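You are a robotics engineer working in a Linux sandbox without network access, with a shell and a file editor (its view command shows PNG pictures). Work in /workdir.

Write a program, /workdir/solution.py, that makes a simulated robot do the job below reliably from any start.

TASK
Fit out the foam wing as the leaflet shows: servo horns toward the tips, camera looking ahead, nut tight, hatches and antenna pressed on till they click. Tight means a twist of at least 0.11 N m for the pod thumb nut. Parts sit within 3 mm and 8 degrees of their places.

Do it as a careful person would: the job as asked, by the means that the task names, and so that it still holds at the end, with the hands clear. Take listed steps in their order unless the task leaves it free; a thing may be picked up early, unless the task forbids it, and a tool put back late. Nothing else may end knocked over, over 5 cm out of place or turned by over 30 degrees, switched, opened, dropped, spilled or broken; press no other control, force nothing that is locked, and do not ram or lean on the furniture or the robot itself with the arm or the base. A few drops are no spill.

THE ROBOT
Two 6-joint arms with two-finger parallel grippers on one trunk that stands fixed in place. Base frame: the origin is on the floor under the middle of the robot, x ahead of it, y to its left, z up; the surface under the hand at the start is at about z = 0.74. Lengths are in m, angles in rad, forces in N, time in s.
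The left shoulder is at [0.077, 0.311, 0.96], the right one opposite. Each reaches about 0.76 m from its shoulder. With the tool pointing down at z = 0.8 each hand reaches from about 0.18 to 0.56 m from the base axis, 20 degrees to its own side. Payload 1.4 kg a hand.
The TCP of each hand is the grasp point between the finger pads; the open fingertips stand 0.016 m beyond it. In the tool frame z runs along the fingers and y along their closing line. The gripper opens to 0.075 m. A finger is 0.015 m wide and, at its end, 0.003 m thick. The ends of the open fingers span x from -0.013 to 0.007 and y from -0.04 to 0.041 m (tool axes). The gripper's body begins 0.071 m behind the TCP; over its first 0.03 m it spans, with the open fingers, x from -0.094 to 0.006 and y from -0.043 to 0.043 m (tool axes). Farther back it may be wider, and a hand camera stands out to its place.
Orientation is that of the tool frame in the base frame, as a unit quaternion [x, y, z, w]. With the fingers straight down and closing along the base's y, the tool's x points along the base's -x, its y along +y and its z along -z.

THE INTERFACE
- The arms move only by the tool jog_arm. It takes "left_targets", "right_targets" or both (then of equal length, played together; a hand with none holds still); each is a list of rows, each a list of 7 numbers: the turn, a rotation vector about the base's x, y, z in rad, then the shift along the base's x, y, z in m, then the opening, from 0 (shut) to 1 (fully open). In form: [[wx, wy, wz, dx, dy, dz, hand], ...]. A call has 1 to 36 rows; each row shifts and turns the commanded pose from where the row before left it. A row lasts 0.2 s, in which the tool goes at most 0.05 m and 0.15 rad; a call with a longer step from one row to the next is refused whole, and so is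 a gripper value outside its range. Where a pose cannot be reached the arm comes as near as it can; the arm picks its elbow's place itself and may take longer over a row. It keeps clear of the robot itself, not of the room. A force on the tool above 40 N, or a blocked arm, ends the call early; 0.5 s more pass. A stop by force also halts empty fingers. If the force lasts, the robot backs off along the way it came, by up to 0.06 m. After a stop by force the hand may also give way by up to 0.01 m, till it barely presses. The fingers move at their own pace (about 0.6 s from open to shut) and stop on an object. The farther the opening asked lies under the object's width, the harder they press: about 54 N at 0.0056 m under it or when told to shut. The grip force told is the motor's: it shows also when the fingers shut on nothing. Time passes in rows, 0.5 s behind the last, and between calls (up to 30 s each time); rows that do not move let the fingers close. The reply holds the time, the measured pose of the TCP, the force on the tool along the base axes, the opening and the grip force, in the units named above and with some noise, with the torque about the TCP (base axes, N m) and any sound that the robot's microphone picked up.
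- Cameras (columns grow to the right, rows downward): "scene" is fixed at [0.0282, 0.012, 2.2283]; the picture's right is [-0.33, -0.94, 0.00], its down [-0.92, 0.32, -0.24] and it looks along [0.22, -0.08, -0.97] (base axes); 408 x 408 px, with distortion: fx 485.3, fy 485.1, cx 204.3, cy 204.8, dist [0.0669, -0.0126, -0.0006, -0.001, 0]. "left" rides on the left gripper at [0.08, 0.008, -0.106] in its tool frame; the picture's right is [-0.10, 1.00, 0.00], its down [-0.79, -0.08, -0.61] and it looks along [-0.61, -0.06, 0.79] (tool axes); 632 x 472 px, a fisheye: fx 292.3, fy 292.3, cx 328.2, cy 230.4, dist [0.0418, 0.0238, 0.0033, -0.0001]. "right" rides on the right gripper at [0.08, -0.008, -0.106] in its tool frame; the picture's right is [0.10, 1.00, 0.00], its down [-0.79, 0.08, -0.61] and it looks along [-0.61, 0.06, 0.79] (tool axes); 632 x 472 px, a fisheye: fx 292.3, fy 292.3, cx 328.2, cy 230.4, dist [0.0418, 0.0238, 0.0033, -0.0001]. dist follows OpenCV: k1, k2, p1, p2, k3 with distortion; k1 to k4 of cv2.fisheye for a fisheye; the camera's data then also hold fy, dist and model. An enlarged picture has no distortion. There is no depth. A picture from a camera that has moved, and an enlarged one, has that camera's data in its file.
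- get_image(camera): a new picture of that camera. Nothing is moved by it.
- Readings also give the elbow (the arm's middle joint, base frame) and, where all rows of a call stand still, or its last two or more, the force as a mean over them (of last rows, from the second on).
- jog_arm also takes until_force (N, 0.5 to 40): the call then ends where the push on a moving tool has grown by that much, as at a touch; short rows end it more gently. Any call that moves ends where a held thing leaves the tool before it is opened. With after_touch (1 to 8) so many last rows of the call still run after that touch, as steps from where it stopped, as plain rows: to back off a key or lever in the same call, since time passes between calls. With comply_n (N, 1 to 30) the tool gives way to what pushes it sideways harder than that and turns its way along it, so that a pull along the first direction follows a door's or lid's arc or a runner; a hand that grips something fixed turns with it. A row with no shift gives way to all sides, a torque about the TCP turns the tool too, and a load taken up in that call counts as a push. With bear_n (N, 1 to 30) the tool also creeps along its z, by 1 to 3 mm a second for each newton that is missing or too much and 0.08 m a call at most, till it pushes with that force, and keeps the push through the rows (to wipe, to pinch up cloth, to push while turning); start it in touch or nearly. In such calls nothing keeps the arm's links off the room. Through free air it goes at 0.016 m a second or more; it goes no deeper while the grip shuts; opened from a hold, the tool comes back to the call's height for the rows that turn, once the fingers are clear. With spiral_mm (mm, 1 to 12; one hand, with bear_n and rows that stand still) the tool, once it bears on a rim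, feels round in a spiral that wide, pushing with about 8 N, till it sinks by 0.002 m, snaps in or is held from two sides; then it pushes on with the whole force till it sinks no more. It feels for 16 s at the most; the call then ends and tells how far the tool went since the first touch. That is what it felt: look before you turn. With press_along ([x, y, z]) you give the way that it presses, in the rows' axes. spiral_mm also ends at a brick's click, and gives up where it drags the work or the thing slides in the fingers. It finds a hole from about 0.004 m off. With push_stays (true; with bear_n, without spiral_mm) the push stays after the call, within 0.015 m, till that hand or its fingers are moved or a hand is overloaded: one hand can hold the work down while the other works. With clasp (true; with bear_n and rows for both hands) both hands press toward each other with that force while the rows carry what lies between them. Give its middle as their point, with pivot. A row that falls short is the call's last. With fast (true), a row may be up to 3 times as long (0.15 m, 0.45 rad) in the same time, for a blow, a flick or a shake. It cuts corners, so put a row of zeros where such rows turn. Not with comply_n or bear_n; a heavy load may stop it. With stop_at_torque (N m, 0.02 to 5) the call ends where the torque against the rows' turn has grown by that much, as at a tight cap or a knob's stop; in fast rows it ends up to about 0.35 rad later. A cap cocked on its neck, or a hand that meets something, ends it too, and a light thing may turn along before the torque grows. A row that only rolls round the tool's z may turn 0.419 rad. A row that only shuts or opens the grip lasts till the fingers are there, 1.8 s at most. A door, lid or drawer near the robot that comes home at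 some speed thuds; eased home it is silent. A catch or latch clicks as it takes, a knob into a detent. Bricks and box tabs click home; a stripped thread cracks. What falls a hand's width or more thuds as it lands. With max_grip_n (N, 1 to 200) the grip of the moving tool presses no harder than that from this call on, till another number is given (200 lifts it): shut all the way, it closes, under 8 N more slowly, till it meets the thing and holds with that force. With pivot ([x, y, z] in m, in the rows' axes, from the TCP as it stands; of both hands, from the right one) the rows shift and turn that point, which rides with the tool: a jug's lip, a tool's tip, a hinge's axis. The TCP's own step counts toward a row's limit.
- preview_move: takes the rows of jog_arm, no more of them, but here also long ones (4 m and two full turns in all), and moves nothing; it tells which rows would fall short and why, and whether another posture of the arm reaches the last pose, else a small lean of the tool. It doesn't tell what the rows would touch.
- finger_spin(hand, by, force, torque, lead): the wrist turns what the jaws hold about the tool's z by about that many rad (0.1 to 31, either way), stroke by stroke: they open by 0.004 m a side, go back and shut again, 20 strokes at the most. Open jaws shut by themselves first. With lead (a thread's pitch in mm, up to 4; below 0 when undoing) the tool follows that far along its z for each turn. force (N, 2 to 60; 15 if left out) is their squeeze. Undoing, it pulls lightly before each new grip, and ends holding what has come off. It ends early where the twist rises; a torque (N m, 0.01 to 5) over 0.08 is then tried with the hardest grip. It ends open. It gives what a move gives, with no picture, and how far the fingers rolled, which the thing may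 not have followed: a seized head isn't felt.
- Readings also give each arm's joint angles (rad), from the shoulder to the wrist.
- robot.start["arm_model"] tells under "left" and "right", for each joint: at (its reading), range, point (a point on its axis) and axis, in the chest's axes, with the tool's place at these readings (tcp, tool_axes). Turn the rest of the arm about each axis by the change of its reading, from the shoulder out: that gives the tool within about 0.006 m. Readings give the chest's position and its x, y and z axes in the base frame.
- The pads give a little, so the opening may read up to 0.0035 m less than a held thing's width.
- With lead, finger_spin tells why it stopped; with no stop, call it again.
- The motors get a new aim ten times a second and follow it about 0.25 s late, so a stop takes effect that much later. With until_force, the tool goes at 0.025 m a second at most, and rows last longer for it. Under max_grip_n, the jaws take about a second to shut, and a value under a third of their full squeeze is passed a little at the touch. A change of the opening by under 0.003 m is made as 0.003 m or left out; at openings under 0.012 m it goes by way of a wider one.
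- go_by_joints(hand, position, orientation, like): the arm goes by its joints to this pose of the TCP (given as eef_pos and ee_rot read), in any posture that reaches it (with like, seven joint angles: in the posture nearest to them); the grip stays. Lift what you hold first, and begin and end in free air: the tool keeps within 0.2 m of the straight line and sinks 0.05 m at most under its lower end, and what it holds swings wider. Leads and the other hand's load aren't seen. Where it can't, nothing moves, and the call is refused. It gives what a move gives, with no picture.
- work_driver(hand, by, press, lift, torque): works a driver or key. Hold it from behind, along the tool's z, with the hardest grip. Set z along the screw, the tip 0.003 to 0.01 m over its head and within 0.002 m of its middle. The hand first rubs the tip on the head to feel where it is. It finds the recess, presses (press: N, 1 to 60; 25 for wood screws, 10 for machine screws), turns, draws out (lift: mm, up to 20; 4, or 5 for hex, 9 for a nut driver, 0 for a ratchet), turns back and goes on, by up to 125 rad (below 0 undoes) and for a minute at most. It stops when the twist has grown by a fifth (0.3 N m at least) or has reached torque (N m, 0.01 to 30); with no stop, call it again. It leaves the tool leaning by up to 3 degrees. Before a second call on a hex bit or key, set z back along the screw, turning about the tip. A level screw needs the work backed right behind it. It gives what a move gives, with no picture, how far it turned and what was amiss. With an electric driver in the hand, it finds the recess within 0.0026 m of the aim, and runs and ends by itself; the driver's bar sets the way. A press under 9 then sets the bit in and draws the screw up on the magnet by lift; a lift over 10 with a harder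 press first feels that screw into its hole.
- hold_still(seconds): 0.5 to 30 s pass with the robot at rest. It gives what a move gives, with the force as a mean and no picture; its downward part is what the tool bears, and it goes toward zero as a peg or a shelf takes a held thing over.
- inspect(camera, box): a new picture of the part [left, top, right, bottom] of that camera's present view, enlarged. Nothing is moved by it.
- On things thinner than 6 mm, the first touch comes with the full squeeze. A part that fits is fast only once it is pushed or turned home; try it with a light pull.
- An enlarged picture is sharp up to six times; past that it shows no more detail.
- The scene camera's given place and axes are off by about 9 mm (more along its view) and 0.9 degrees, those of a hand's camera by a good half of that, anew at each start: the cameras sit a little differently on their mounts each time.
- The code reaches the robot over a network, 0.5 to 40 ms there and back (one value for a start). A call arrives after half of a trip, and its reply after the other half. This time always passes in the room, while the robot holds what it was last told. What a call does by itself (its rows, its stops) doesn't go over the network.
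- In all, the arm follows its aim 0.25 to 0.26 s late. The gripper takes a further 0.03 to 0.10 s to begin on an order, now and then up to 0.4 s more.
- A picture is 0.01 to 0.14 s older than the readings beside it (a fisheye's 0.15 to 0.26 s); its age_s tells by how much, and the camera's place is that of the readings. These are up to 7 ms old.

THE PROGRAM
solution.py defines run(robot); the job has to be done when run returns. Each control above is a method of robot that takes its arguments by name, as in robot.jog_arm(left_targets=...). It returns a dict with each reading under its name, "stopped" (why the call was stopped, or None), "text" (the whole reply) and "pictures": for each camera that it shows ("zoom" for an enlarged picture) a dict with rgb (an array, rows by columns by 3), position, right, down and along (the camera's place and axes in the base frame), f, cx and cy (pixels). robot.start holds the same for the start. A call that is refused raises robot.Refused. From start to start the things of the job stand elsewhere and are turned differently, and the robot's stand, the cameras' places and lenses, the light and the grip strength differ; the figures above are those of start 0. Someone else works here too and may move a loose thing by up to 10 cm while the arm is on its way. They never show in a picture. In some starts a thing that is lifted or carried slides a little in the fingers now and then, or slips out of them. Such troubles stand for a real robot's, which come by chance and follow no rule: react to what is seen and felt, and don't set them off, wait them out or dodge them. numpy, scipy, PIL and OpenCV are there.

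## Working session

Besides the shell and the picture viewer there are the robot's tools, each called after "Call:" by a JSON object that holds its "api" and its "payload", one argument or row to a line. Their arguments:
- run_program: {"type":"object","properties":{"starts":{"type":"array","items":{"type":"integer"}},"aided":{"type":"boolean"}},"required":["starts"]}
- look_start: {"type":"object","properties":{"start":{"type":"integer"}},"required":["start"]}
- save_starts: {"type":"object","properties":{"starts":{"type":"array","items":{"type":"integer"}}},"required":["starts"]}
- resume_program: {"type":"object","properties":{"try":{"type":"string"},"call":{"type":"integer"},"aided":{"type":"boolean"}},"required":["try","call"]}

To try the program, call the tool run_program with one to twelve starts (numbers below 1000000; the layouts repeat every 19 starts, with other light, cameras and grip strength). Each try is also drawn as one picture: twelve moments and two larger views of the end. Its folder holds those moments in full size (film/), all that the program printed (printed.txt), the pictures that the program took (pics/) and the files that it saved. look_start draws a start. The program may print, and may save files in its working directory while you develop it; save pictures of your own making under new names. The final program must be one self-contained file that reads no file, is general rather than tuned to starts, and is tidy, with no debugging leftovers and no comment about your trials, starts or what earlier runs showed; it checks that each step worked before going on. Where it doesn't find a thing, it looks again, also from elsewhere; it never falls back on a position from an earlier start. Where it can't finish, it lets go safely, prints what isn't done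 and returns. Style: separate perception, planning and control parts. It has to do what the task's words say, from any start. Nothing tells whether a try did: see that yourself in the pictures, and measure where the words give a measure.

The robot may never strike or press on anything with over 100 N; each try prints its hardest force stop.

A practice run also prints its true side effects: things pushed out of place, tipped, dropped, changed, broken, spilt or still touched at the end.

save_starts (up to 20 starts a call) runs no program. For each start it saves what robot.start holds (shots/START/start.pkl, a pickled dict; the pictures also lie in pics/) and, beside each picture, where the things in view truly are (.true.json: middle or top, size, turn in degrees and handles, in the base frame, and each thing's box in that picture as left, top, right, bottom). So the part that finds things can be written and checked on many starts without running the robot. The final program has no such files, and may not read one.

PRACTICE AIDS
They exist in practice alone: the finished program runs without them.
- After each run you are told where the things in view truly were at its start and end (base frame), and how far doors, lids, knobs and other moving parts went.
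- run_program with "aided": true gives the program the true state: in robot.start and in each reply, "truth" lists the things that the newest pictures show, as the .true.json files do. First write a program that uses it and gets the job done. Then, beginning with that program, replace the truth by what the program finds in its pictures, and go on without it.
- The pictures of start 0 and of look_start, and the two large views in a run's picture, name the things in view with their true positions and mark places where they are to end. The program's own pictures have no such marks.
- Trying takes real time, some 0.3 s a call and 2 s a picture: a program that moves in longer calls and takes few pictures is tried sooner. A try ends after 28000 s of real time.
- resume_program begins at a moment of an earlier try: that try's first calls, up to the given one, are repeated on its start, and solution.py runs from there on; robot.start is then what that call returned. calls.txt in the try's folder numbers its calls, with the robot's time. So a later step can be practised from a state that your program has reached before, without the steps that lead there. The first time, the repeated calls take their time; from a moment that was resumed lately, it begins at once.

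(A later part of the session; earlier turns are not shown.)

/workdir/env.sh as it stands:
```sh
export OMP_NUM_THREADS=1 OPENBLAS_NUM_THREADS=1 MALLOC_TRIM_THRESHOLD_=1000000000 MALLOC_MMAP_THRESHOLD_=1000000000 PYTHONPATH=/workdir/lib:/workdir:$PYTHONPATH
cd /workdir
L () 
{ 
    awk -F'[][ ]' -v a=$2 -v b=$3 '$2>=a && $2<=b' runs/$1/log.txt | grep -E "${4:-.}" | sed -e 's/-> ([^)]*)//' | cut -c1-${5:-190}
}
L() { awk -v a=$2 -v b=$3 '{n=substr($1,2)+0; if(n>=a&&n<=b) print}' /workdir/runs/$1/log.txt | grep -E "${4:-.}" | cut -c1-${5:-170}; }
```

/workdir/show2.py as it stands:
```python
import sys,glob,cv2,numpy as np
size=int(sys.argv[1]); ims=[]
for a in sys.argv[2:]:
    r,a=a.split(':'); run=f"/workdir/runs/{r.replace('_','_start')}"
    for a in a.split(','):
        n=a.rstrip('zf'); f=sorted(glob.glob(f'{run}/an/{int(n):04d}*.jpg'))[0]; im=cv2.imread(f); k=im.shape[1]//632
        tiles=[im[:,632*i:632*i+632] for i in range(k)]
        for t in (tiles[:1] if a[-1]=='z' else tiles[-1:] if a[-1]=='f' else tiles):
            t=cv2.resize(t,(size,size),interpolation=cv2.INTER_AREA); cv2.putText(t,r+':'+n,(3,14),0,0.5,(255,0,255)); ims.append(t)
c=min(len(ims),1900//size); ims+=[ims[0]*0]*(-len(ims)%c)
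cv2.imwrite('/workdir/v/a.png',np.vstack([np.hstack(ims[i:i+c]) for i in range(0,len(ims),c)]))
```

Call:
{"api": "run_program", "payload": {
  "starts": [0,13,12,4,11,10,6],
  "aided": true
}}

```text
start 0: the program ran to its end; ended at 399 s after 254 calls; force stops 0; side effects: none; picture: runs/030_start0/film.png
truly, at the start (base frame, m): foam wing middle [0.391, -0.112, 0.758], turned -89.0 degrees; carbon spar middle [0.407, -0.394, 0.75], turned -2.0 degrees; wing battery middle [0.314, 0.284, 0.756], turned -93.0 degrees; radio receiver middle [0.283, 0.213, 0.751], turned 99.0 degrees; autopilot module middle [0.394, 0.28, 0.752], turned -93.0 degrees; motor driver middle [0.335, 0.223, 0.751], turned -93.0 degrees; wing camera middle [0.449, 0.215, 0.757], turned -93.0 degrees; satellite receiver middle [0.391, 0.218, 0.752], turned -93.0 degrees; video transmitter middle [0.452, 0.277, 0.755], turned -93.0 degrees; servo middle [0.293, 0.171, 0.756], turned -93.0 degrees; servo middle [0.349, 0.168, 0.756], turned -93.0 degrees; wing fin middle [0.424, 0.167, 0.783], turned -93.0 degrees; wing fin middle [0.505, 0.162, 0.783], turned -93.0 degrees; motor pod middle [0.505, 0.244, 0.759], turned -93.0 degrees; nose hatch middle [0.335, -0.452, 0.753], turned -92.0 degrees; tail hatch middle [0.462, -0.457, 0.752], turned -92.0 degrees
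truly, at the end (base frame, m): foam wing middle [0.39, -0.109, 0.758], turned -88.0 degrees; carbon spar middle [0.407, -0.394, 0.75], turned -2.0 degrees; wing battery middle [0.314, 0.284, 0.756], turned -93.0 degrees; radio receiver middle [0.283, 0.213, 0.751], turned 99.0 degrees; autopilot module middle [0.394, 0.28, 0.752], turned -93.0 degrees; motor driver middle [0.335, 0.223, 0.751], turned -93.0 degrees; wing camera middle [0.449, 0.215, 0.757], turned -93.0 degrees; satellite receiver middle [0.391, 0.218, 0.752], turned -93.0 degrees; video transmitter middle [0.452, 0.277, 0.755], turned -93.0 degrees; servo middle [0.293, 0.171, 0.756], turned -93.0 degrees; servo middle [0.348, 0.168, 0.756], turned -93.0 degrees; wing fin middle [0.423, 0.167, 0.783], turned -93.0 degrees; wing fin middle [0.505, 0.162, 0.783], turned -93.0 degrees; motor pod middle [0.518, -0.104, 0.782], turned -90.0 degrees; nose hatch middle [0.335, -0.452, 0.753], turned -92.0 degrees; tail hatch middle [0.462, -0.457, 0.752], turned -92.0 degrees
NOT DONE []

start 13: the program ran to its end; ended at 449 s after 223 calls; force stops 0; side effects: none; picture: runs/030_start13/film.png
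truly, at the start (base frame, m): foam wing middle [0.342, -0.071, 0.758], turned -92.0 degrees; carbon spar middle [0.37, -0.376, 0.75], turned -10.0 degrees; wing battery middle [0.259, 0.317, 0.756], turned -91.0 degrees; radio receiver middle [0.239, 0.257, 0.751], turned -91.0 degrees; autopilot module middle [0.339, 0.316, 0.752], turned -91.0 degrees; motor driver middle [0.283, 0.256, 0.751], turned -91.0 degrees; wing camera middle [0.396, 0.253, 0.757], turned -91.0 degrees; satellite receiver middle [0.339, 0.254, 0.752], turned -91.0 degrees; video transmitter middle [0.397, 0.315, 0.755], turned -91.0 degrees; servo middle [0.242, 0.203, 0.756], turned -91.0 degrees; servo middle [0.296, 0.192, 0.756], turned 67.0 degrees; wing fin middle [0.373, 0.203, 0.783], turned -91.0 degrees; wing fin middle [0.455, 0.202, 0.783], turned -91.0 degrees; motor pod middle [0.451, 0.284, 0.759], turned -91.0 degrees; nose hatch middle [0.29, -0.423, 0.753], turned -100.0 degrees; tail hatch middle [0.416, -0.446, 0.752], turned -100.0 degrees
truly, at the end (base frame, m): foam wing middle [0.365, -0.12, 0.758], turned -62.0 degrees; carbon spar middle [0.37, -0.376, 0.75], turned -10.0 degrees; wing battery middle [0.26, 0.317, 0.756], turned -91.0 degrees; radio receiver middle [0.239, 0.257, 0.751], turned -91.0 degrees; autopilot module middle [0.34, 0.316, 0.752], turned -91.0 degrees; motor driver middle [0.283, 0.256, 0.751], turned -91.0 degrees; wing camera middle [0.396, 0.253, 0.757], turned -91.0 degrees; satellite receiver middle [0.339, 0.254, 0.752], turned -91.0 degrees; video transmitter middle [0.398, 0.315, 0.755], turned -91.0 degrees; servo middle [0.215, 0.194, 0.756], turned -123.0 degrees; servo middle [0.296, 0.192, 0.756], turned 67.0 degrees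; wing fin middle [0.373, 0.203, 0.783], turned -91.0 degrees; wing fin middle [0.455, 0.202, 0.783], turned -91.0 degrees; motor pod middle [0.478, -0.059, 0.782], turned -63.0 degrees; nose hatch middle [0.29, -0.423, 0.753], turned -100.0 degrees; tail hatch middle [0.416, -0.446, 0.752], turned -100.0 degrees
NOT DONE []

start 12: the program ran to its end; ended at 159 s after 102 calls; force stops 0; side effects: none; picture: runs/030_start12/film.png
truly, at the start (base frame, m): foam wing middle [0.43, -0.071, 0.758], turned -92.0 degrees; carbon spar middle [0.44, -0.351, 0.75], turned 2.0 degrees; wing battery middle [0.356, 0.32, 0.756], turned -90.0 degrees; radio receiver middle [0.312, 0.262, 0.751], turned 82.0 degrees; autopilot module middle [0.436, 0.32, 0.752], turned -90.0 degrees; motor driver middle [0.38, 0.26, 0.751], turned -90.0 degrees; wing camera middle [0.482, 0.274, 0.757], turned 175.0 degrees; satellite receiver middle [0.436, 0.258, 0.752], turned -90.0 degrees; video transmitter middle [0.494, 0.32, 0.755], turned -90.0 degrees; servo middle [0.34, 0.206, 0.756], turned -90.0 degrees; servo middle [0.396, 0.206, 0.756], turned -90.0 degrees; wing fin middle [0.471, 0.208, 0.783], turned -90.0 degrees; wing fin middle [0.553, 0.208, 0.783], turned -90.0 degrees; motor pod middle [0.548, 0.29, 0.759], turned -90.0 degrees; nose hatch middle [0.373, -0.414, 0.753], turned -88.0 degrees; tail hatch middle [0.485, -0.423, 0.752], turned -74.0 degrees
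truly, at the end (base frame, m): foam wing middle [0.369, -0.07, 0.758], turned -89.0 degrees; carbon spar middle [0.44, -0.351, 0.75], turned 2.0 degrees; wing battery middle [0.356, 0.32, 0.756], turned -90.0 degrees; radio receiver middle [0.312, 0.262, 0.751], turned 82.0 degrees; autopilot module middle [0.436, 0.32, 0.752], turned -90.0 degrees; motor driver middle [0.38, 0.26, 0.751], turned -90.0 degrees; wing camera middle [0.482, 0.274, 0.757], turned 175.0 degrees; satellite receiver middle [0.436, 0.258, 0.752], turned -90.0 degrees; video transmitter middle [0.357, -0.142, 0.764], turned -89.0 degrees; servo middle [0.34, 0.206, 0.756], turned -90.0 degrees; servo middle [0.396, 0.206, 0.756], turned -90.0 degrees; wing fin middle [0.471, 0.208, 0.783], turned -90.0 degrees; wing fin middle [0.553, 0.208, 0.783], turned -90.0 degrees; motor pod middle [0.548, 0.29, 0.759], turned -90.0 degrees; nose hatch middle [0.373, -0.414, 0.753], turned -88.0 degrees; tail hatch middle [0.485, -0.423, 0.752], turned -74.0 degrees
NOT DONE []

start 4: the program ran to its end; ended at 201 s after 107 calls; force stops 0; side effects: none; picture: runs/030_start4/film.png
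truly, at the start (base frame, m): foam wing middle [0.413, -0.072, 0.758], turned -88.0 degrees; carbon spar middle [0.417, -0.386, 0.75], turned -3.0 degrees; wing battery middle [0.306, 0.32, 0.756], turned -90.0 degrees; radio receiver middle [0.287, 0.274, 0.751], turned -71.0 degrees; autopilot module middle [0.329, 0.265, 0.752], turned -76.0 degrees; motor driver middle [0.214, 0.228, 0.747], turned 89.0 degrees; wing camera middle [0.444, 0.258, 0.757], turned -90.0 degrees; satellite receiver middle [0.386, 0.258, 0.752], turned -90.0 degrees; video transmitter middle [0.444, 0.32, 0.755], turned -90.0 degrees; servo middle [0.279, 0.198, 0.756], turned -179.0 degrees; servo middle [0.346, 0.206, 0.756], turned -90.0 degrees; wing fin middle [0.421, 0.208, 0.783], turned -90.0 degrees; wing fin middle [0.503, 0.208, 0.783], turned -90.0 degrees; motor pod middle [0.498, 0.29, 0.759], turned -90.0 degrees; nose hatch middle [0.328, -0.469, 0.753], turned 157.0 degrees; tail hatch middle [0.458, -0.45, 0.752], turned 76.0 degrees
truly, at the end (base frame, m): foam wing middle [0.36, -0.074, 0.758], turned -89.0 degrees; carbon spar middle [0.417, -0.386, 0.75], turned -3.0 degrees; wing battery middle [0.306, 0.32, 0.756], turned -90.0 degrees; radio receiver middle [0.287, 0.274, 0.751], turned -71.0 degrees; autopilot module middle [0.328, 0.262, 0.752], turned -74.0 degrees; motor driver middle [0.427, -0.077, 0.774], turned 91.0 degrees; wing camera middle [0.444, 0.258, 0.757], turned -90.0 degrees; satellite receiver middle [0.386, 0.258, 0.752], turned -90.0 degrees; video transmitter middle [0.444, 0.32, 0.755], turned -90.0 degrees; servo middle [0.305, 0.214, 0.756], turned 178.0 degrees; servo middle [0.346, 0.206, 0.756], turned -90.0 degrees;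 wing fin middle [0.421, 0.208, 0.783], turned -90.0 degrees; wing fin middle [0.503, 0.208, 0.783], turned -90.0 degrees; motor pod middle [0.498, 0.29, 0.759], turned -90.0 degrees; nose hatch middle [0.328, -0.469, 0.753], turned 157.0 degrees; tail hatch middle [0.458, -0.45, 0.752], turned 76.0 degrees
NOT DONE []

start 11: the program ran to its end; ended at 351 s after 246 calls; force stops 0; side effects: none; picture: runs/030_start11/film.png
truly, at the start (base frame, m): foam wing middle [0.269, 0.037, 0.758], turned -89.0 degrees; carbon spar middle [0.292, -0.255, 0.75], turned 2.0 degrees; wing battery middle [0.207, 0.422, 0.756], turned -90.0 degrees; radio receiver middle [0.187, 0.362, 0.751], turned -90.0 degrees; autopilot module middle [0.287, 0.422, 0.752], turned -90.0 degrees; motor driver middle [0.223, 0.372, 0.751], turned -56.0 degrees; wing camera middle [0.344, 0.36, 0.757], turned -90.0 degrees; satellite receiver middle [0.287, 0.36, 0.752], turned -90.0 degrees; video transmitter middle [0.345, 0.422, 0.755], turned -90.0 degrees; servo middle [0.191, 0.308, 0.756], turned -90.0 degrees; servo middle [0.233, 0.308, 0.756], turned 33.0 degrees; wing fin middle [0.322, 0.31, 0.783], turned -90.0 degrees; wing fin middle [0.404, 0.311, 0.783], turned -90.0 degrees; motor pod middle [0.399, 0.393, 0.759], turned -90.0 degrees; nose hatch middle [0.224, -0.318, 0.753], turned -88.0 degrees; tail hatch middle [0.352, -0.312, 0.752], turned -88.0 degrees
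truly, at the end (base frame, m): foam wing middle [0.326, 0.038, 0.758], turned -88.0 degrees; carbon spar middle [0.292, -0.255, 0.75], turned 2.0 degrees; wing battery middle [0.235, 0.423, 0.756], turned -91.0 degrees; radio receiver middle [0.215, 0.363, 0.751], turned -91.0 degrees; autopilot module middle [0.315, 0.422, 0.752], turned -91.0 degrees; motor driver middle [0.251, 0.373, 0.751], turned -57.0 degrees; wing camera middle [0.372, 0.36, 0.757], turned -91.0 degrees; satellite receiver middle [0.315, 0.36, 0.752], turned -91.0 degrees; video transmitter middle [0.373, 0.422, 0.755], turned -91.0 degrees; servo middle [0.393, -0.082, 0.758], turned -88.0 degrees; servo middle [0.382, 0.162, 0.758], turned 92.0 degrees; wing fin middle [0.349, 0.31, 0.783], turned -91.0 degrees; wing fin middle [0.431, 0.309, 0.783], turned -91.0 degrees; motor pod middle [0.427, 0.391, 0.759], turned -91.0 degrees; nose hatch middle [0.224, -0.318, 0.753], turned -88.0 degrees; tail hatch middle [0.352, -0.312, 0.752], turned -88.0 degrees
NOT DONE []

start 10: the program ran to its end; ended at 231 s after 124 calls; force stops 0; side effects: none; picture: runs/030_start10/film.png
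truly, at the start (base frame, m): foam wing middle [0.323, -0.132, 0.758], turned -90.0 degrees; carbon spar middle [0.376, -0.42, 0.75], turned -3.0 degrees; wing battery middle [0.264, 0.266, 0.756], turned -93.0 degrees; radio receiver middle [0.241, 0.207, 0.751], turned -93.0 degrees; autopilot module middle [0.344, 0.262, 0.752], turned -93.0 degrees; motor driver middle [0.501, 0.306, 0.749], turned 156.0 degrees; wing camera middle [0.398, 0.197, 0.757], turned -93.0 degrees; satellite receiver middle [0.341, 0.2, 0.752], turned -93.0 degrees; video transmitter middle [0.402, 0.259, 0.755], turned -93.0 degrees; servo middle [0.219, 0.152, 0.756], turned 29.0 degrees; servo middle [0.298, 0.15, 0.756], turned -93.0 degrees; wing fin middle [0.373, 0.148, 0.783], turned -93.0 degrees; wing fin middle [0.455, 0.144, 0.783], turned -93.0 degrees; motor pod middle [0.454, 0.226, 0.759], turned -93.0 degrees; nose hatch middle [0.302, -0.476, 0.753], turned -93.0 degrees; tail hatch middle [0.43, -0.483, 0.752], turned -93.0 degrees
truly, at the end (base frame, m): foam wing middle [0.326, -0.133, 0.758], turned -89.0 degrees; carbon spar middle [0.376, -0.42, 0.75], turned -3.0 degrees; wing battery middle [0.29, 0.266, 0.756], turned -94.0 degrees; radio receiver middle [0.266, 0.208, 0.751], turned -94.0 degrees; autopilot module middle [0.37, 0.262, 0.752], turned -94.0 degrees; motor driver middle [0.501, 0.306, 0.747], turned 167.0 degrees; satellite receiver middle [0.366, 0.2, 0.752], turned -94.0 degrees; video transmitter middle [0.314, -0.205, 0.764], turned -89.0 degrees; servo middle [0.244, 0.153, 0.756], turned 28.0 degrees; servo middle [0.323, 0.15, 0.756], turned -94.0 degrees; wing fin middle [0.397, 0.147, 0.783], turned -94.0 degrees; wing fin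 middle [0.479, 0.14, 0.783], turned -94.0 degrees; motor pod middle [0.479, 0.224, 0.759], turned -92.0 degrees; nose hatch middle [0.302, -0.476, 0.753], turned -93.0 degrees; tail hatch middle [0.43, -0.483, 0.752], turned -93.0 degrees; pod thumb nut middle [0.252, -0.541, 0.75], turned -151.0 degrees
NOT DONE []

start 6: the program ran to its end; ended at 478 s after 243 calls; force stops 0; side effects: wing pod on the floor; wing nut is still touched; picture: runs/030_start6/film.png
truly, at the start (base frame, m): foam wing middle [0.459, -0.018, 0.758], turned -88.0 degrees; carbon spar middle [0.46, -0.304, 0.75], turned -3.0 degrees; wing battery middle [0.356, 0.37, 0.756], turned -90.0 degrees; radio receiver middle [0.336, 0.31, 0.751], turned -90.0 degrees; autopilot module middle [0.425, 0.382, 0.752], turned -81.0 degrees; motor driver middle [0.39, 0.312, 0.751], turned 96.0 degrees; wing camera middle [0.482, 0.324, 0.757], turned -96.0 degrees; satellite receiver middle [0.436, 0.308, 0.752], turned -90.0 degrees; video transmitter middle [0.494, 0.37, 0.755], turned -90.0 degrees; servo middle [0.34, 0.256, 0.756], turned -90.0 degrees; servo middle [0.396, 0.256, 0.756], turned -90.0 degrees; wing fin middle [0.471, 0.258, 0.783], turned -90.0 degrees; wing fin middle [0.553, 0.258, 0.783], turned -90.0 degrees; motor pod middle [0.548, 0.34, 0.759], turned -90.0 degrees; nose hatch middle [0.387, -0.36, 0.753], turned -93.0 degrees; tail hatch middle [0.515, -0.367, 0.752], turned -93.0 degrees
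truly, at the end (base frame, m): foam wing middle [0.402, 0.155, 0.789], turned -134.0 degrees; carbon spar middle [0.46, -0.304, 0.75], turned -3.0 degrees; wing battery middle [0.429, 0.208, 0.756], turned -119.0 degrees; autopilot module middle [0.495, 0.185, 0.752], turned -110.0 degrees; motor driver middle [0.431, 0.142, 0.751], turned 67.0 degrees; wing camera middle [0.518, 0.111, 0.757], turned -125.0 degrees; satellite receiver middle [0.47, 0.118, 0.752], turned -118.0 degrees; video transmitter middle [0.55, 0.143, 0.755], turned -120.0 degrees; servo middle [0.361, 0.117, 0.756], turned -119.0 degrees; servo middle [0.411, 0.087, 0.756], turned -116.0 degrees; wing fin middle [0.481, 0.042, 0.783], turned -119.0 degrees; wing fin middle [0.543, 0.01, 0.783], turned -119.0 degrees; nose hatch middle [0.387, -0.36, 0.753], turned -93.0 degrees; tail hatch middle [0.515, -0.367, 0.752], turned -93.0 degrees; pod thumb nut middle [0.479, 0.081, 0.808], turned 55.0 degrees; stubby antenna middle [0.564, -0.442, 0.752], turned -135.0 degrees
NOT DONE ['motor pod', 'thumb nut']
```

```bash
cd /workdir; source env.sh; L 030_start6 14 62 . 230 | sed -e 's/stops so far.*//' | head -60
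```

```text
[16 22s] look R wing (4.9 5.9 3.9 | 0.8 -0.3 -0.4)
[16 22s] search 11s spar:0.94 nut:0.66 tail :0.74 nose :0.83 anten:0.00
[17 34s] R 13r (17.2 -2.6 -2.8) -> (469.8 -352.8 920.7) F (0.9 0.6 0.8) w75.0    
[20 34s] look R NO WING (2.4 2.0 0.3 | -0.1 -0.2 0.2)
[20 34s] search 3s spar:0.94 nut:0.66 tail :0.74 nose :0.83 anten:0.61*
[20 34s] ===== motor pod real 89s cpu 20s mem 250
[21 40s] R 9r (-200.3 -162.0 41.4) -> (266.6 -506.9 959.8) F (1.0 -0.8 0.2) w75.0    
[22 44s] L 14r (110.8 -505.2 -147.8) -> (370.2 -24.9 813.4) F (2.0 -1.1 0.2) w75.0    
[23 44s] look L wing (-2.4 0.6 -4.3 | 0.7 0.5 -0.1)
[24 45s] L 2r (5.7 -0.8 -24.2) -> (374.1 -27.0 786.1) F (1.1 -1.8 -1.2) w75.0    
[25 46s] L 2r (-0.2 0.7 -11.1) -> (374.2 -27.1 775.5) F (-0.2 -0.2 0.3) w75.0    
[26 47s] L 2r (-0.4 0.7 -6.3) -> (373.5 -26.3 768.5) F (-0.1 -0.5 0.3) w75.0    
[27 50s] L 1r (0.0 0.0 0.0) -> (374.5 -26.4 768.7) F (1.9 -1.6 1.5) w41.6    
[28 53s] L 14r (-132.7 2.8 -0.6) -> (241.8 -23.2 769.1) F (0.5 -0.3 0.9) w35.2    
[29 54s] L 1r (0.0 0.0 0.0) -> (239.6 -24.5 769.6) F (0.1 0.3 -0.5) w75.0    
[30 55s] L 3r (0.1 -0.1 44.8) -> (238.4 -20.9 810.3) F (0.3 0.4 -0.9) w75.0    
[31 55s] look L wing (-1.8 -1.0 -0.7 | 0.1 -0.0 0.2)
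[31 55s] plan 1.1s motor pod motor pod 0.8 left tilt 30 head -1 open 31 short 0.0 > left tilt 30 head -0 open 26 short 0.0 tip (32.6 0.0 7.4) w 21.8
[32 60s] L 15r (308.5 344.7 1.6) -> (560.5 330.1 818.5) F (0.6 0.2 1.1) w30.4    
[34 60s] look L NO WING (0.5 0.1 4.8 | -0.3 -0.0 -0.1)
[34 60s] locate 9.9s pod True 0.78 (-0.3 -0.3 0.6 | 0.0 -0.0 0.1) up 1.00 oriented True
[35 67s] L 3r (7.6 1.0 -42.1) -> (568.2 330.7 781.9) F (-0.7 1.4 0.0) w30.4    
[36 68s] L 2r (0.5 0.2 -10.9) -> (569.8 331.0 773.5) F (0.5 0.2 0.7) w30.4    
[37 69s] L 3r (-1.1 -0.1 -8.5) -> (567.5 330.7 765.0) F (1.1 -0.3 0.1) w30.4    
[38 70s] L 1r (0.0 0.0 0.0) -> (568.4 330.6 765.2) F (0.4 -0.1 1.4) w21.0    
[39 71s] L 3r (0.1 0.0 44.8) -> (565.5 330.4 803.1) F (0.2 -0.3 -0.9) w21.0    
[40 74s] L 12r (-87.4 -344.6 18.4) -> (468.5 -23.9 825.4) F (-0.1 0.0 0.2) w21.0  rel (0.2 -0.6 37.0 | 0.0 0.0 -0.0)  
[42 74s] look L wing (-2.2 -2.2 -4.5 | 0.3 0.3 -0.4) load 0.75 (-0.3 -0.1 -0.1 | -0.3 -0.0 -0.3) rel (-2.0 -2.7 32.8 | 0.4 0.3 -0.1) TRUE (127.0 -1.2 75.0) yaw 0 tilt 1 z [59, 91]
[43 77s] L 4r (1.7 2.9 -13.8) -> (468.2 -21.4 805.7) F (0.6 -0.9 -0.6) w21.0  rel (-1.0 0.7 17.6 | 0.1 0.2 0.0)  
[45 77s] look L wing (-0.4 -0.2 -0.0 | 0.0 0.0 -0.0) load 0.74 (-0.0 -0.0 0.1 | -0.2 -0.2 -0.1) rel (-1.2 0.5 17.5 | 0.2 -0.0 0.2) TRUE (128.1 1.8 59.0) yaw 0 tilt 0 z [44, 75]
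[46 79s] L 3r (1.2 -0.4 -3.5) -> (468.9 -21.7 805.3) F (-0.5 -0.3 -0.4) w21.0  rel (-0.1 0.2 16.9 | 0.1 -0.4 0.1)  
[48 79s] look L wing (-0.1 -0.3 -0.1 | 0.0 0.0 -0.0) load 0.75 (-0.0 0.0 0.0 | 0.0 -0.0 -0.0) rel (-0.2 -0.1 16.8 | 0.0 -0.4 0.1) TRUE (129.0 0.8 59.0) yaw 0 tilt 0 z [44, 74]
[49 81s] L 3r (0.3 0.0 -5.4) -> (469.4 -22.5 799.7) F (-1.2 1.0 0.1) w21.0  rel (0.2 -0.6 11.5 | 0.1 -0.2 0.1)  
[50 82s] L 4r (-0.3 0.6 -4.4) -> (469.1 -22.2 794.4) F (-0.3 1.0 -0.4) w21.0  rel (-0.1 -0.2 6.2 | 0.3 -0.0 0.0)  
[51 84s] L 3r (-0.0 0.1 -7.2) -> (469.8 -22.3 787.8) F (0.3 -0.3 3.8) w21.0  rel (0.6 -0.3 -0.4 | 0.4 -0.0 0.1)  
[52 85s] L 1r (0.0 0.0 0.0) -> (469.3 -21.9 786.0) F (-1.0 0.9 -0.4) w28.8    
[53 86s] L 3r (0.1 0.0 44.8) -> (469.7 -19.9 825.8) F (0.4 -0.5 -1.0) w28.8    
[55 86s] look L wing (1.6 -2.8 -0.1 | -0.0 0.0 -0.6)
[55 86s] SEAT motor pod False out 0.0 0.75 (0.0 0.0 0.0 | 0.0 0.0 0.0) TRUE (131.1 -0.5 81.0) yaw -1 tilt 0 z [65, 96]
[56 91s] L 15r (-213.6 501.9 138.5) -> (268.5 504.0 963.8) F (0.8 0.7 0.2) w28.8    
[57 97s] R 20r (182.5 497.2 -100.3) -> (453.9 -16.2 864.3) F (2.6 1.9 -0.5) w75.0    
[59 97s] look R wing (-2.0 -5.2 -3.2 | -1.0 0.3 0.1)
[59 97s] SEAT motor pod False out 0.0 0.75 (0.0 0.0 0.0 | 0.0 0.0 0.0) TRUE (-61.8 523.5 223.0) yaw 46 tilt 29 z [193, 253]
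[60 105s] R 22r (17.4 -12.4 -1.0) -> (476.5 -26.8 859.3) F (-0.7 -0.2 0.4) w75.0    
[62 105s] look R wing (0.5 2.6 0.9 | 0.2 -0.2 0.0)
[62 105s] SEAT motor pod False out 0.0 0.75 (0.0 0.0 0.0 | 0.0 0.0 0.0) TRUE (-61.8 522.5 223.0) yaw 46 tilt 29 z [193, 253]
[62 105s] NOTE the pod is not in its place
```

View /workdir/runs/030_start6/film.png

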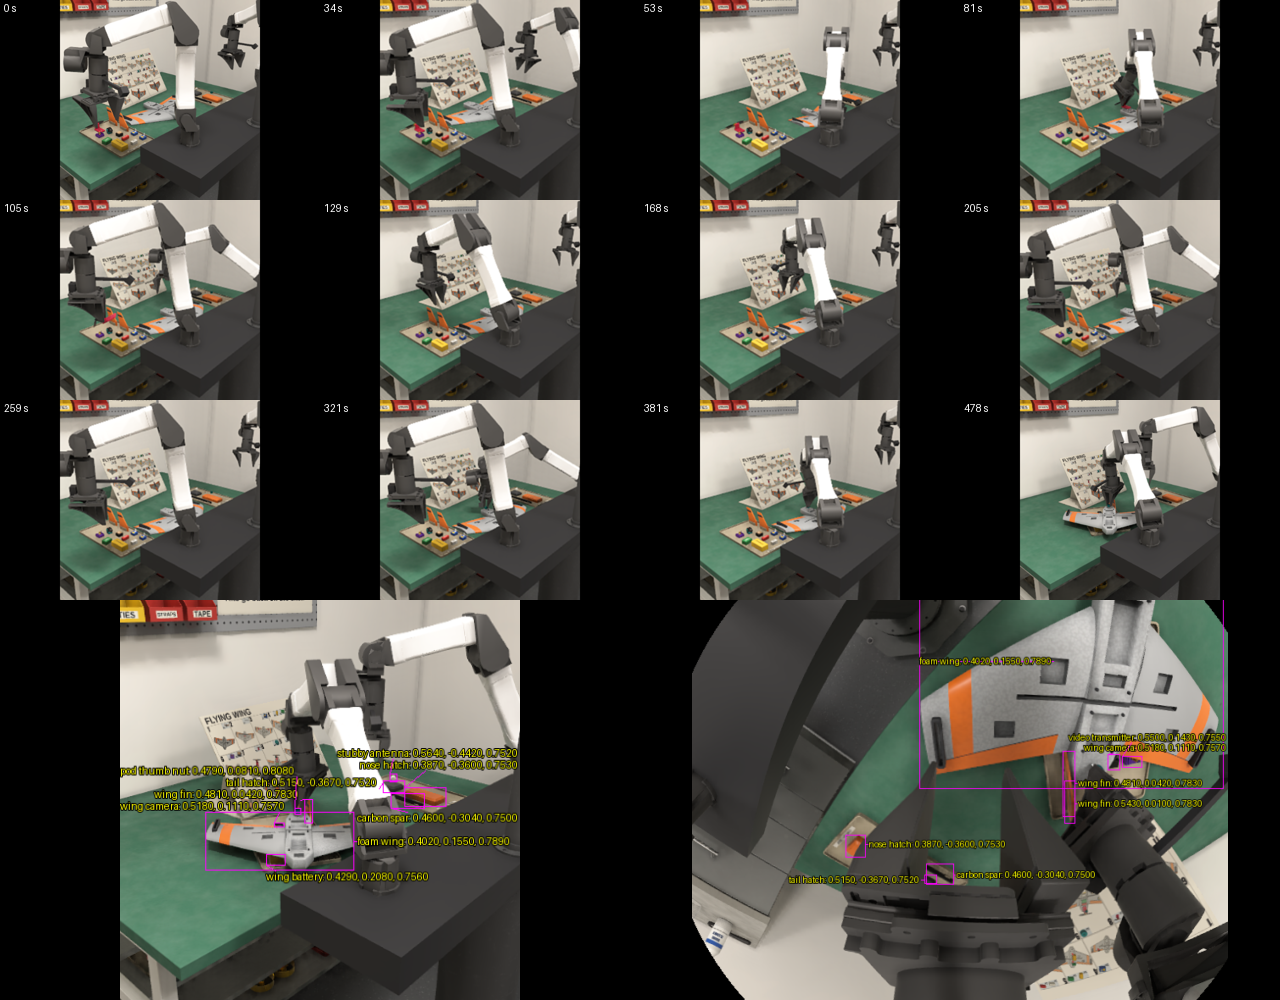

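```bash
cd /workdir; source env.sh; python3 show2.py 500 030_6:48z,55z,55f,34z 030_0:41z,48z; grep -h -A3 "1r (0.0 0.0 0.0).*w2[5-9]" runs/030_start0/log.txt | head -4 | cut -c1-150; L 030_start6 195 245 . 210 | sed -e 's/stops so far.*//' | tail -42; grep -n "def make_pod" -A14 src/c_catalogue.py
```

```text
[86 121s] L 1r (0.0 0.0 0.0) -> (517.2 -111.4 786.3) F (0.3 0.0 -0.6) w25.9    
[87 122s] L 3r (-0.1 0.2 44.9) -> (516.3 -110.5 823.9) F (1.3 -0.3 -0.8) w25.9    
[89 122s] look L wing (0.5 0.8 -0.3 | -0.0 0.0 0.1)
[89 122s] SEAT motor pod True out -0.0 0.81 (0.6 0.2 -0.2 | 0.0 -0.2 0.1) TRUE (130.1 -0.5 42.0) yaw 0 tilt 0 z [27, 57]
[210 371s] L 3r (1.1 1.8 -5.8) -> (435.6 -19.2 801.8) F (0.0 -0.6 -0.1) w16.9  rel (1.0 -0.4 11.4 | -0.5 0.6 -5.6)  
[212 371s] look L wing (-0.2 0.2 0.0 | 0.0 0.0 -0.0) load 0.72 (-0.0 0.0 -0.0 | -0.0 0.0 0.0) rel (0.7 -0.2 11.4 | -0.5 0.6 -5.6) not in truth
[213 374s] L 3r (-0.7 0.3 -3.4) -> (434.5 -18.1 797.4) F (0.2 -1.0 -0.8) w16.6  rel (-0.4 0.5 7.0 | -0.6 0.6 -5.6)  
[214 375s] L 3r (0.4 -0.6 -4.0) -> (434.2 -18.0 795.5) F (-1.3 0.6 2.1) w16.5  rel (-0.8 0.7 5.1 | -0.4 0.8 -5.6)  
[215 379s] L 19r (8.2 2.9 1.3) -> (443.2 -17.1 795.2) F (-2.4 2.8 1.9) w15.9  rel (1.1 -0.7 4.8 | 0.4 -0.3 -5.2) {'bear_n': 3} 
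[217 379s] look L wing (0.1 2.4 -0.0 | 0.4 -0.5 0.1) load 0.76 (0.9 -0.0 -0.2 | 0.1 -0.7 -0.0) rel (1.9 2.3 4.8 | 0.4 -0.2 -5.0) not in truth
[218 382s] L 2r (0.1 -0.0 20.0) -> (444.8 -17.5 801.6) F (-1.6 1.5 -0.9) w15.9  rel (2.0 2.2 11.2 | 0.6 -0.0 -5.4)  
[219 382s] L 1r (-0.1 0.2 13.5) -> (444.0 -15.7 810.2) F (-1.9 1.9 -0.9) w15.9  rel (0.9 3.9 19.9 | 0.6 0.1 -5.3)  
[220 387s] L 19r (-6.4 -7.2 7.3) -> (437.0 -19.1 820.2) F (2.9 -1.4 -1.1) w15.9  rel (-0.3 2.8 29.8 | 1.2 1.1 -4.8)  
[222 387s] look L NO WING (0.2 -0.1 2.4 | -0.5 0.3 0.0) load 0.78 (0.8 0.0 -0.1 | -0.1 -3.2 0.0) rel (0.0 2.6 32.3 | 1.5 -1.7 -4.9) not in truth
[222 387s] ===== over thumb nut real 744s cpu 122s mem 250
[223 396s] L 14r (-179.5 501.8 140.5) -> (268.7 504.5 964.5) F (1.0 0.5 -0.5) w15.9    
[224 400s] R 12r (23.8 465.0 -14.2) -> (297.9 -36.1 952.2) F (-1.3 -1.4 -0.7) w40.0    
[226 400s] look R NO WING (0.1 0.6 2.9 | 0.4 -0.1 -0.1)
[227 412s] R 13r (60.6 3.1 -4.5) -> (359.1 -39.3 948.6) F (0.4 0.9 0.4) w40.0    
[229 412s] look R NO WING (0.0 0.0 0.1 | 0.0 -0.0 -0.0)
[230 425s] R 25r (-50.2 53.7 1.8) -> (315.2 20.6 953.6) F (-1.2 -1.4 -0.4) w40.0    
[232 425s] look R NO WING (0.0 0.0 0.0 | 0.0 -0.0 -0.0)
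[232 425s] NOTE the wing is not to be found
[233 438s] L 17r (211.3 -454.4 -177.4) -> (485.6 75.2 823.6) F (2.5 2.2 6.0) w16.1    left hand out of reach, approached as far as the arm can: row 17 (row 17: the arm would meet the other arm; short by 0.038 m
[233 438s] NOTE the left arm did not arrive: it fell short
[234 442s] L 2r (-9.2 -46.6 -34.1) -> (486.0 74.8 823.2) F (0.7 3.3 6.7) w16.1    left hand out of reach, approached as far as the arm can: row 1 (row 1: the arm would meet the other arm; short by 0.028 m and 0
[234 442s] NOTE the left arm did not arrive: it fell short
[235 447s] L 2r (-9.6 -46.2 -33.7) -> (486.7 74.1 823.0) F (0.5 2.8 7.5) w16.1    left hand out of reach, approached as far as the arm can: row 1 (row 1: the arm would meet the other arm; short by 0.029 m and 0
[235 447s] NOTE the left arm did not arrive: it fell short
[236 451s] L 2r (-10.3 -45.5 -33.4) -> (487.0 73.8 823.0) F (0.5 2.5 5.6) w16.1    left hand out of reach, approached as far as the arm can: row 1 (row 1: the arm would meet the other arm; short by 0.029 m and 
[236 451s] NOTE the left arm did not arrive: it fell short
[237 455s] L 2r (-10.6 -45.2 -33.4) -> (487.3 73.7 823.0) F (0.0 2.6 6.7) w16.1    left hand out of reach, approached as far as the arm can: row 1 (row 1: the arm would meet the other arm; short by 0.029 m and 
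[237 455s] NOTE the left arm did not arrive: it fell short
[238 459s] L 2r (-10.9 -45.1 -33.4) -> (487.5 73.4 823.0) F (1.3 2.8 6.2) w16.1    left hand out of reach, approached as far as the arm can: row 1 (row 1: the arm would meet the other arm; short by 0.03 m and 0
[238 459s] NOTE the left arm did not arrive: it fell short
[239 462s] L 2r (-11.1 -44.9 -33.4) -> (487.7 73.2 823.1) F (1.3 3.1 7.3) w16.1    left hand out of reach, approached as far as the arm can: row 1 (row 1: the arm would meet the other arm; short by 0.028 m and 
[239 462s] NOTE the left arm did not arrive: it fell short
[240 466s] L 2r (-11.3 -44.7 -33.4) -> (487.6 72.8 823.0) F (0.9 2.5 7.1) w16.1    left hand out of reach, approached as far as the arm can: row 1 (row 1: the arm would meet the other arm; short by 0.028 m and 
[240 466s] NOTE the left arm did not arrive: it fell short
[240 466s] ===== end real 964s cpu 170s mem 252
[241 470s] L 2r (-11.2 -44.3 -33.3) -> (487.7 72.7 823.0) F (0.4 2.8 5.8) w16.1    left hand out of reach, approached as far as the arm can: row 1 (row 1: the arm would meet the other arm; short by 0.028 m and 
[241 470s] NOTE the left arm did not arrive: it fell short
[242 473s] L 2r (-11.3 -44.2 -33.3) -> (487.9 72.4 823.0) F (0.6 3.7 6.5) w16.1    left hand out of reach, approached as far as the arm can: row 1 (row 1: the arm would meet the other arm; short by 0.03 m and 0
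[242 473s] NOTE the left arm did not arrive: it fell short
[243 478s] L 2r (-11.5 -43.9 -33.3) -> (488.3 72.0 822.8) F (1.1 2.8 6.4) w16.1    left hand out of reach, approached as far as the arm can: row 1 (row 1: the arm would meet the other arm; short by 0.029 m and 
[243 478s] NOTE the left arm did not arrive: it fell short
139:def make_pod():
140-    """The origin lies in the hole for the stud."""
141-    shaft = shift(0, 0, 18.8) @ turn(Y, 90 * DEG)
142-    return Shape([Solid([octagon(-10.9, 35.8, 15, 2.6, z) for z in (0, 3.5)], "crimson"),
143-                  box(28.3, 33, -10.9, 10.9, 2.5, 29.8, "crimson", 1),
144-                  lathe([(9.4, 34), (9.4, 45.4)], "gold").moved(shaft),
145-                  box(47.5, 52, -50, 50, 15, 22.6, "black", outline=False)],
146-                 [Marking(circle(x, 0, 3.5, 2.45, 10)[::-1], "crimson") for x in (0, 17)])
147-
148-
149-def make_nut():
150-    return Shape([lathe([(8.85, 3), (8.85, 12)], "teal"), lathe([(6.5, 0), (6.5, 3)], "teal", sides=14, creases=False),
151-                  lathe([(2.2, 11), (2.2, 12.05)], "black", sides=8, outline=False)],
152-                 [Marking(circle(0, 0, 12, 2.25, 10), "hollow")], 1.2)
153-Traceback (most recent call last):
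  File "/workdir/show2.py", line 6, in <module>
    n=a.rstrip('zf'); f=sorted(glob.glob(f'{run}/an/{int(n):04d}*.jpg'))[0]; im=cv2.imread(f); k=im.shape[1]//632
                        ~~~~~~~~~~~~~~~~~~~~~~~~~~~~~~~~~~~~~~~~~~~~~~~~^^^
IndexError: list index out of range
```

View /workdir/v/a.png

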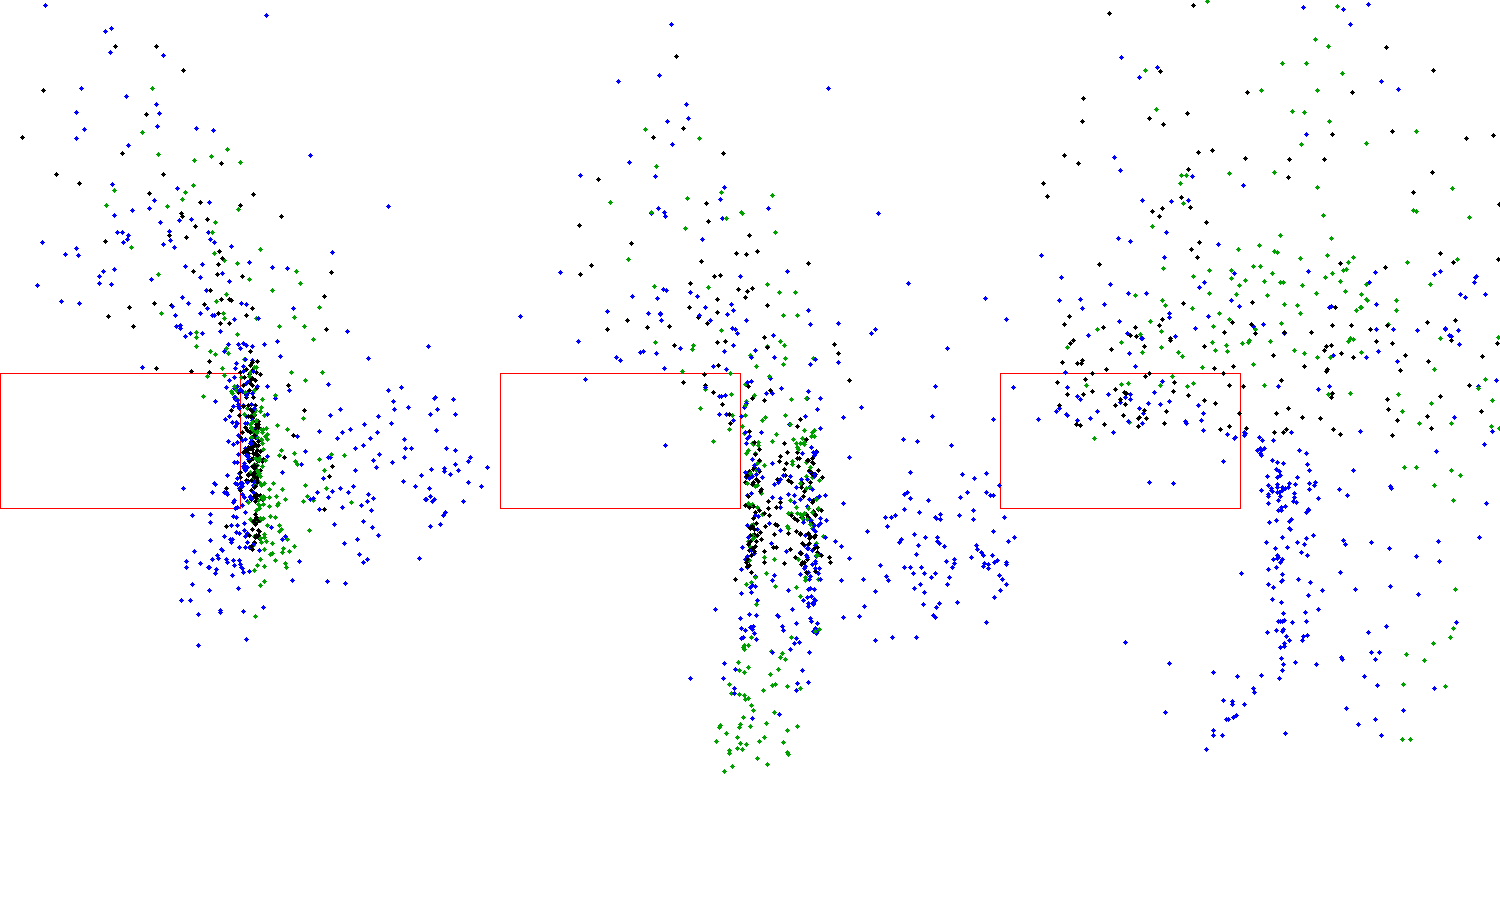

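```bash
cd /workdir; source env.sh; ls; ls runs | tail -20; wc -l src/*.py; cat env.sh; cat brief.sh
```

```text
__pycache__
brief.sh
build.py
dev_sol.sh
e1.py
ed.py
env.sh
exp1.py
fingercal.pkl
h.txt
kin0.pkl
kin1.pkl
lib
mont.py
o1.txt
o2.txt
partcal0.pkl
partcal1.pkl
partcal2.pkl
partcal3.pkl
partcal4.pkl
pics
prevD.pkl
runs
shots
show.py
show2.py
slip0.pkl
slip1.pkl
solution.py
src
start0
t1.py
t10.py
t11.py
t12.py
t13.py
t14.py
t15.py
t16.py
t2.py
t3.py
t4.py
t5.py
t6.py
t7.py
t8.py
t9.py
v
wing_sfm.pkl
wing_sfm2.pkl
wing_sfm3.pkl
wing_sfm4.pkl
wingcal.pkl
027_start5
027_start8
027_start9
028_start0
028_start11
028_start12
028_start13
028_start3
028_start4
028_start7
028_start8
029_start0
029_start1
030_start0
030_start10
030_start11
030_start12
030_start13
030_start4
030_start6
   102 src/a_base.py
   160 src/b_shapes.py
   351 src/c_catalogue.py
   204 src/d_fit.py
   273 src/e_search.py
   141 src/f_calibration.py
   342 src/g_scene.py
   172 src/h_arm.py
   533 src/i_plan.py
   182 src/j_arm.py
   572 src/k_job.py
  3032 total
export OMP_NUM_THREADS=1 OPENBLAS_NUM_THREADS=1 MALLOC_TRIM_THRESHOLD_=1000000000 MALLOC_MMAP_THRESHOLD_=1000000000 PYTHONPATH=/workdir/lib:/workdir:$PYTHONPATH
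cd /workdir
L () 
{ 
    awk -F'[][ ]' -v a=$2 -v b=$3 '$2>=a && $2<=b' runs/$1/log.txt | grep -E "${4:-.}" | sed -e 's/-> ([^)]*)//' | cut -c1-${5:-190}
}
L() { awk -v a=$2 -v b=$3 '{n=substr($1,2)+0; if(n>=a&&n<=b) print}' /workdir/runs/$1/log.txt | grep -E "${4:-.}" | cut -c1-${5:-170}; }
#!/bin/bash
# brief.sh RUN [pattern]
for d in runs/$1_start*; do echo "## $d"; grep -E "${2:-NOTE|SEAT|=====|Error|plan }" $d/log.txt | cut -c1-${3:-170} | uniq -f2; done
```

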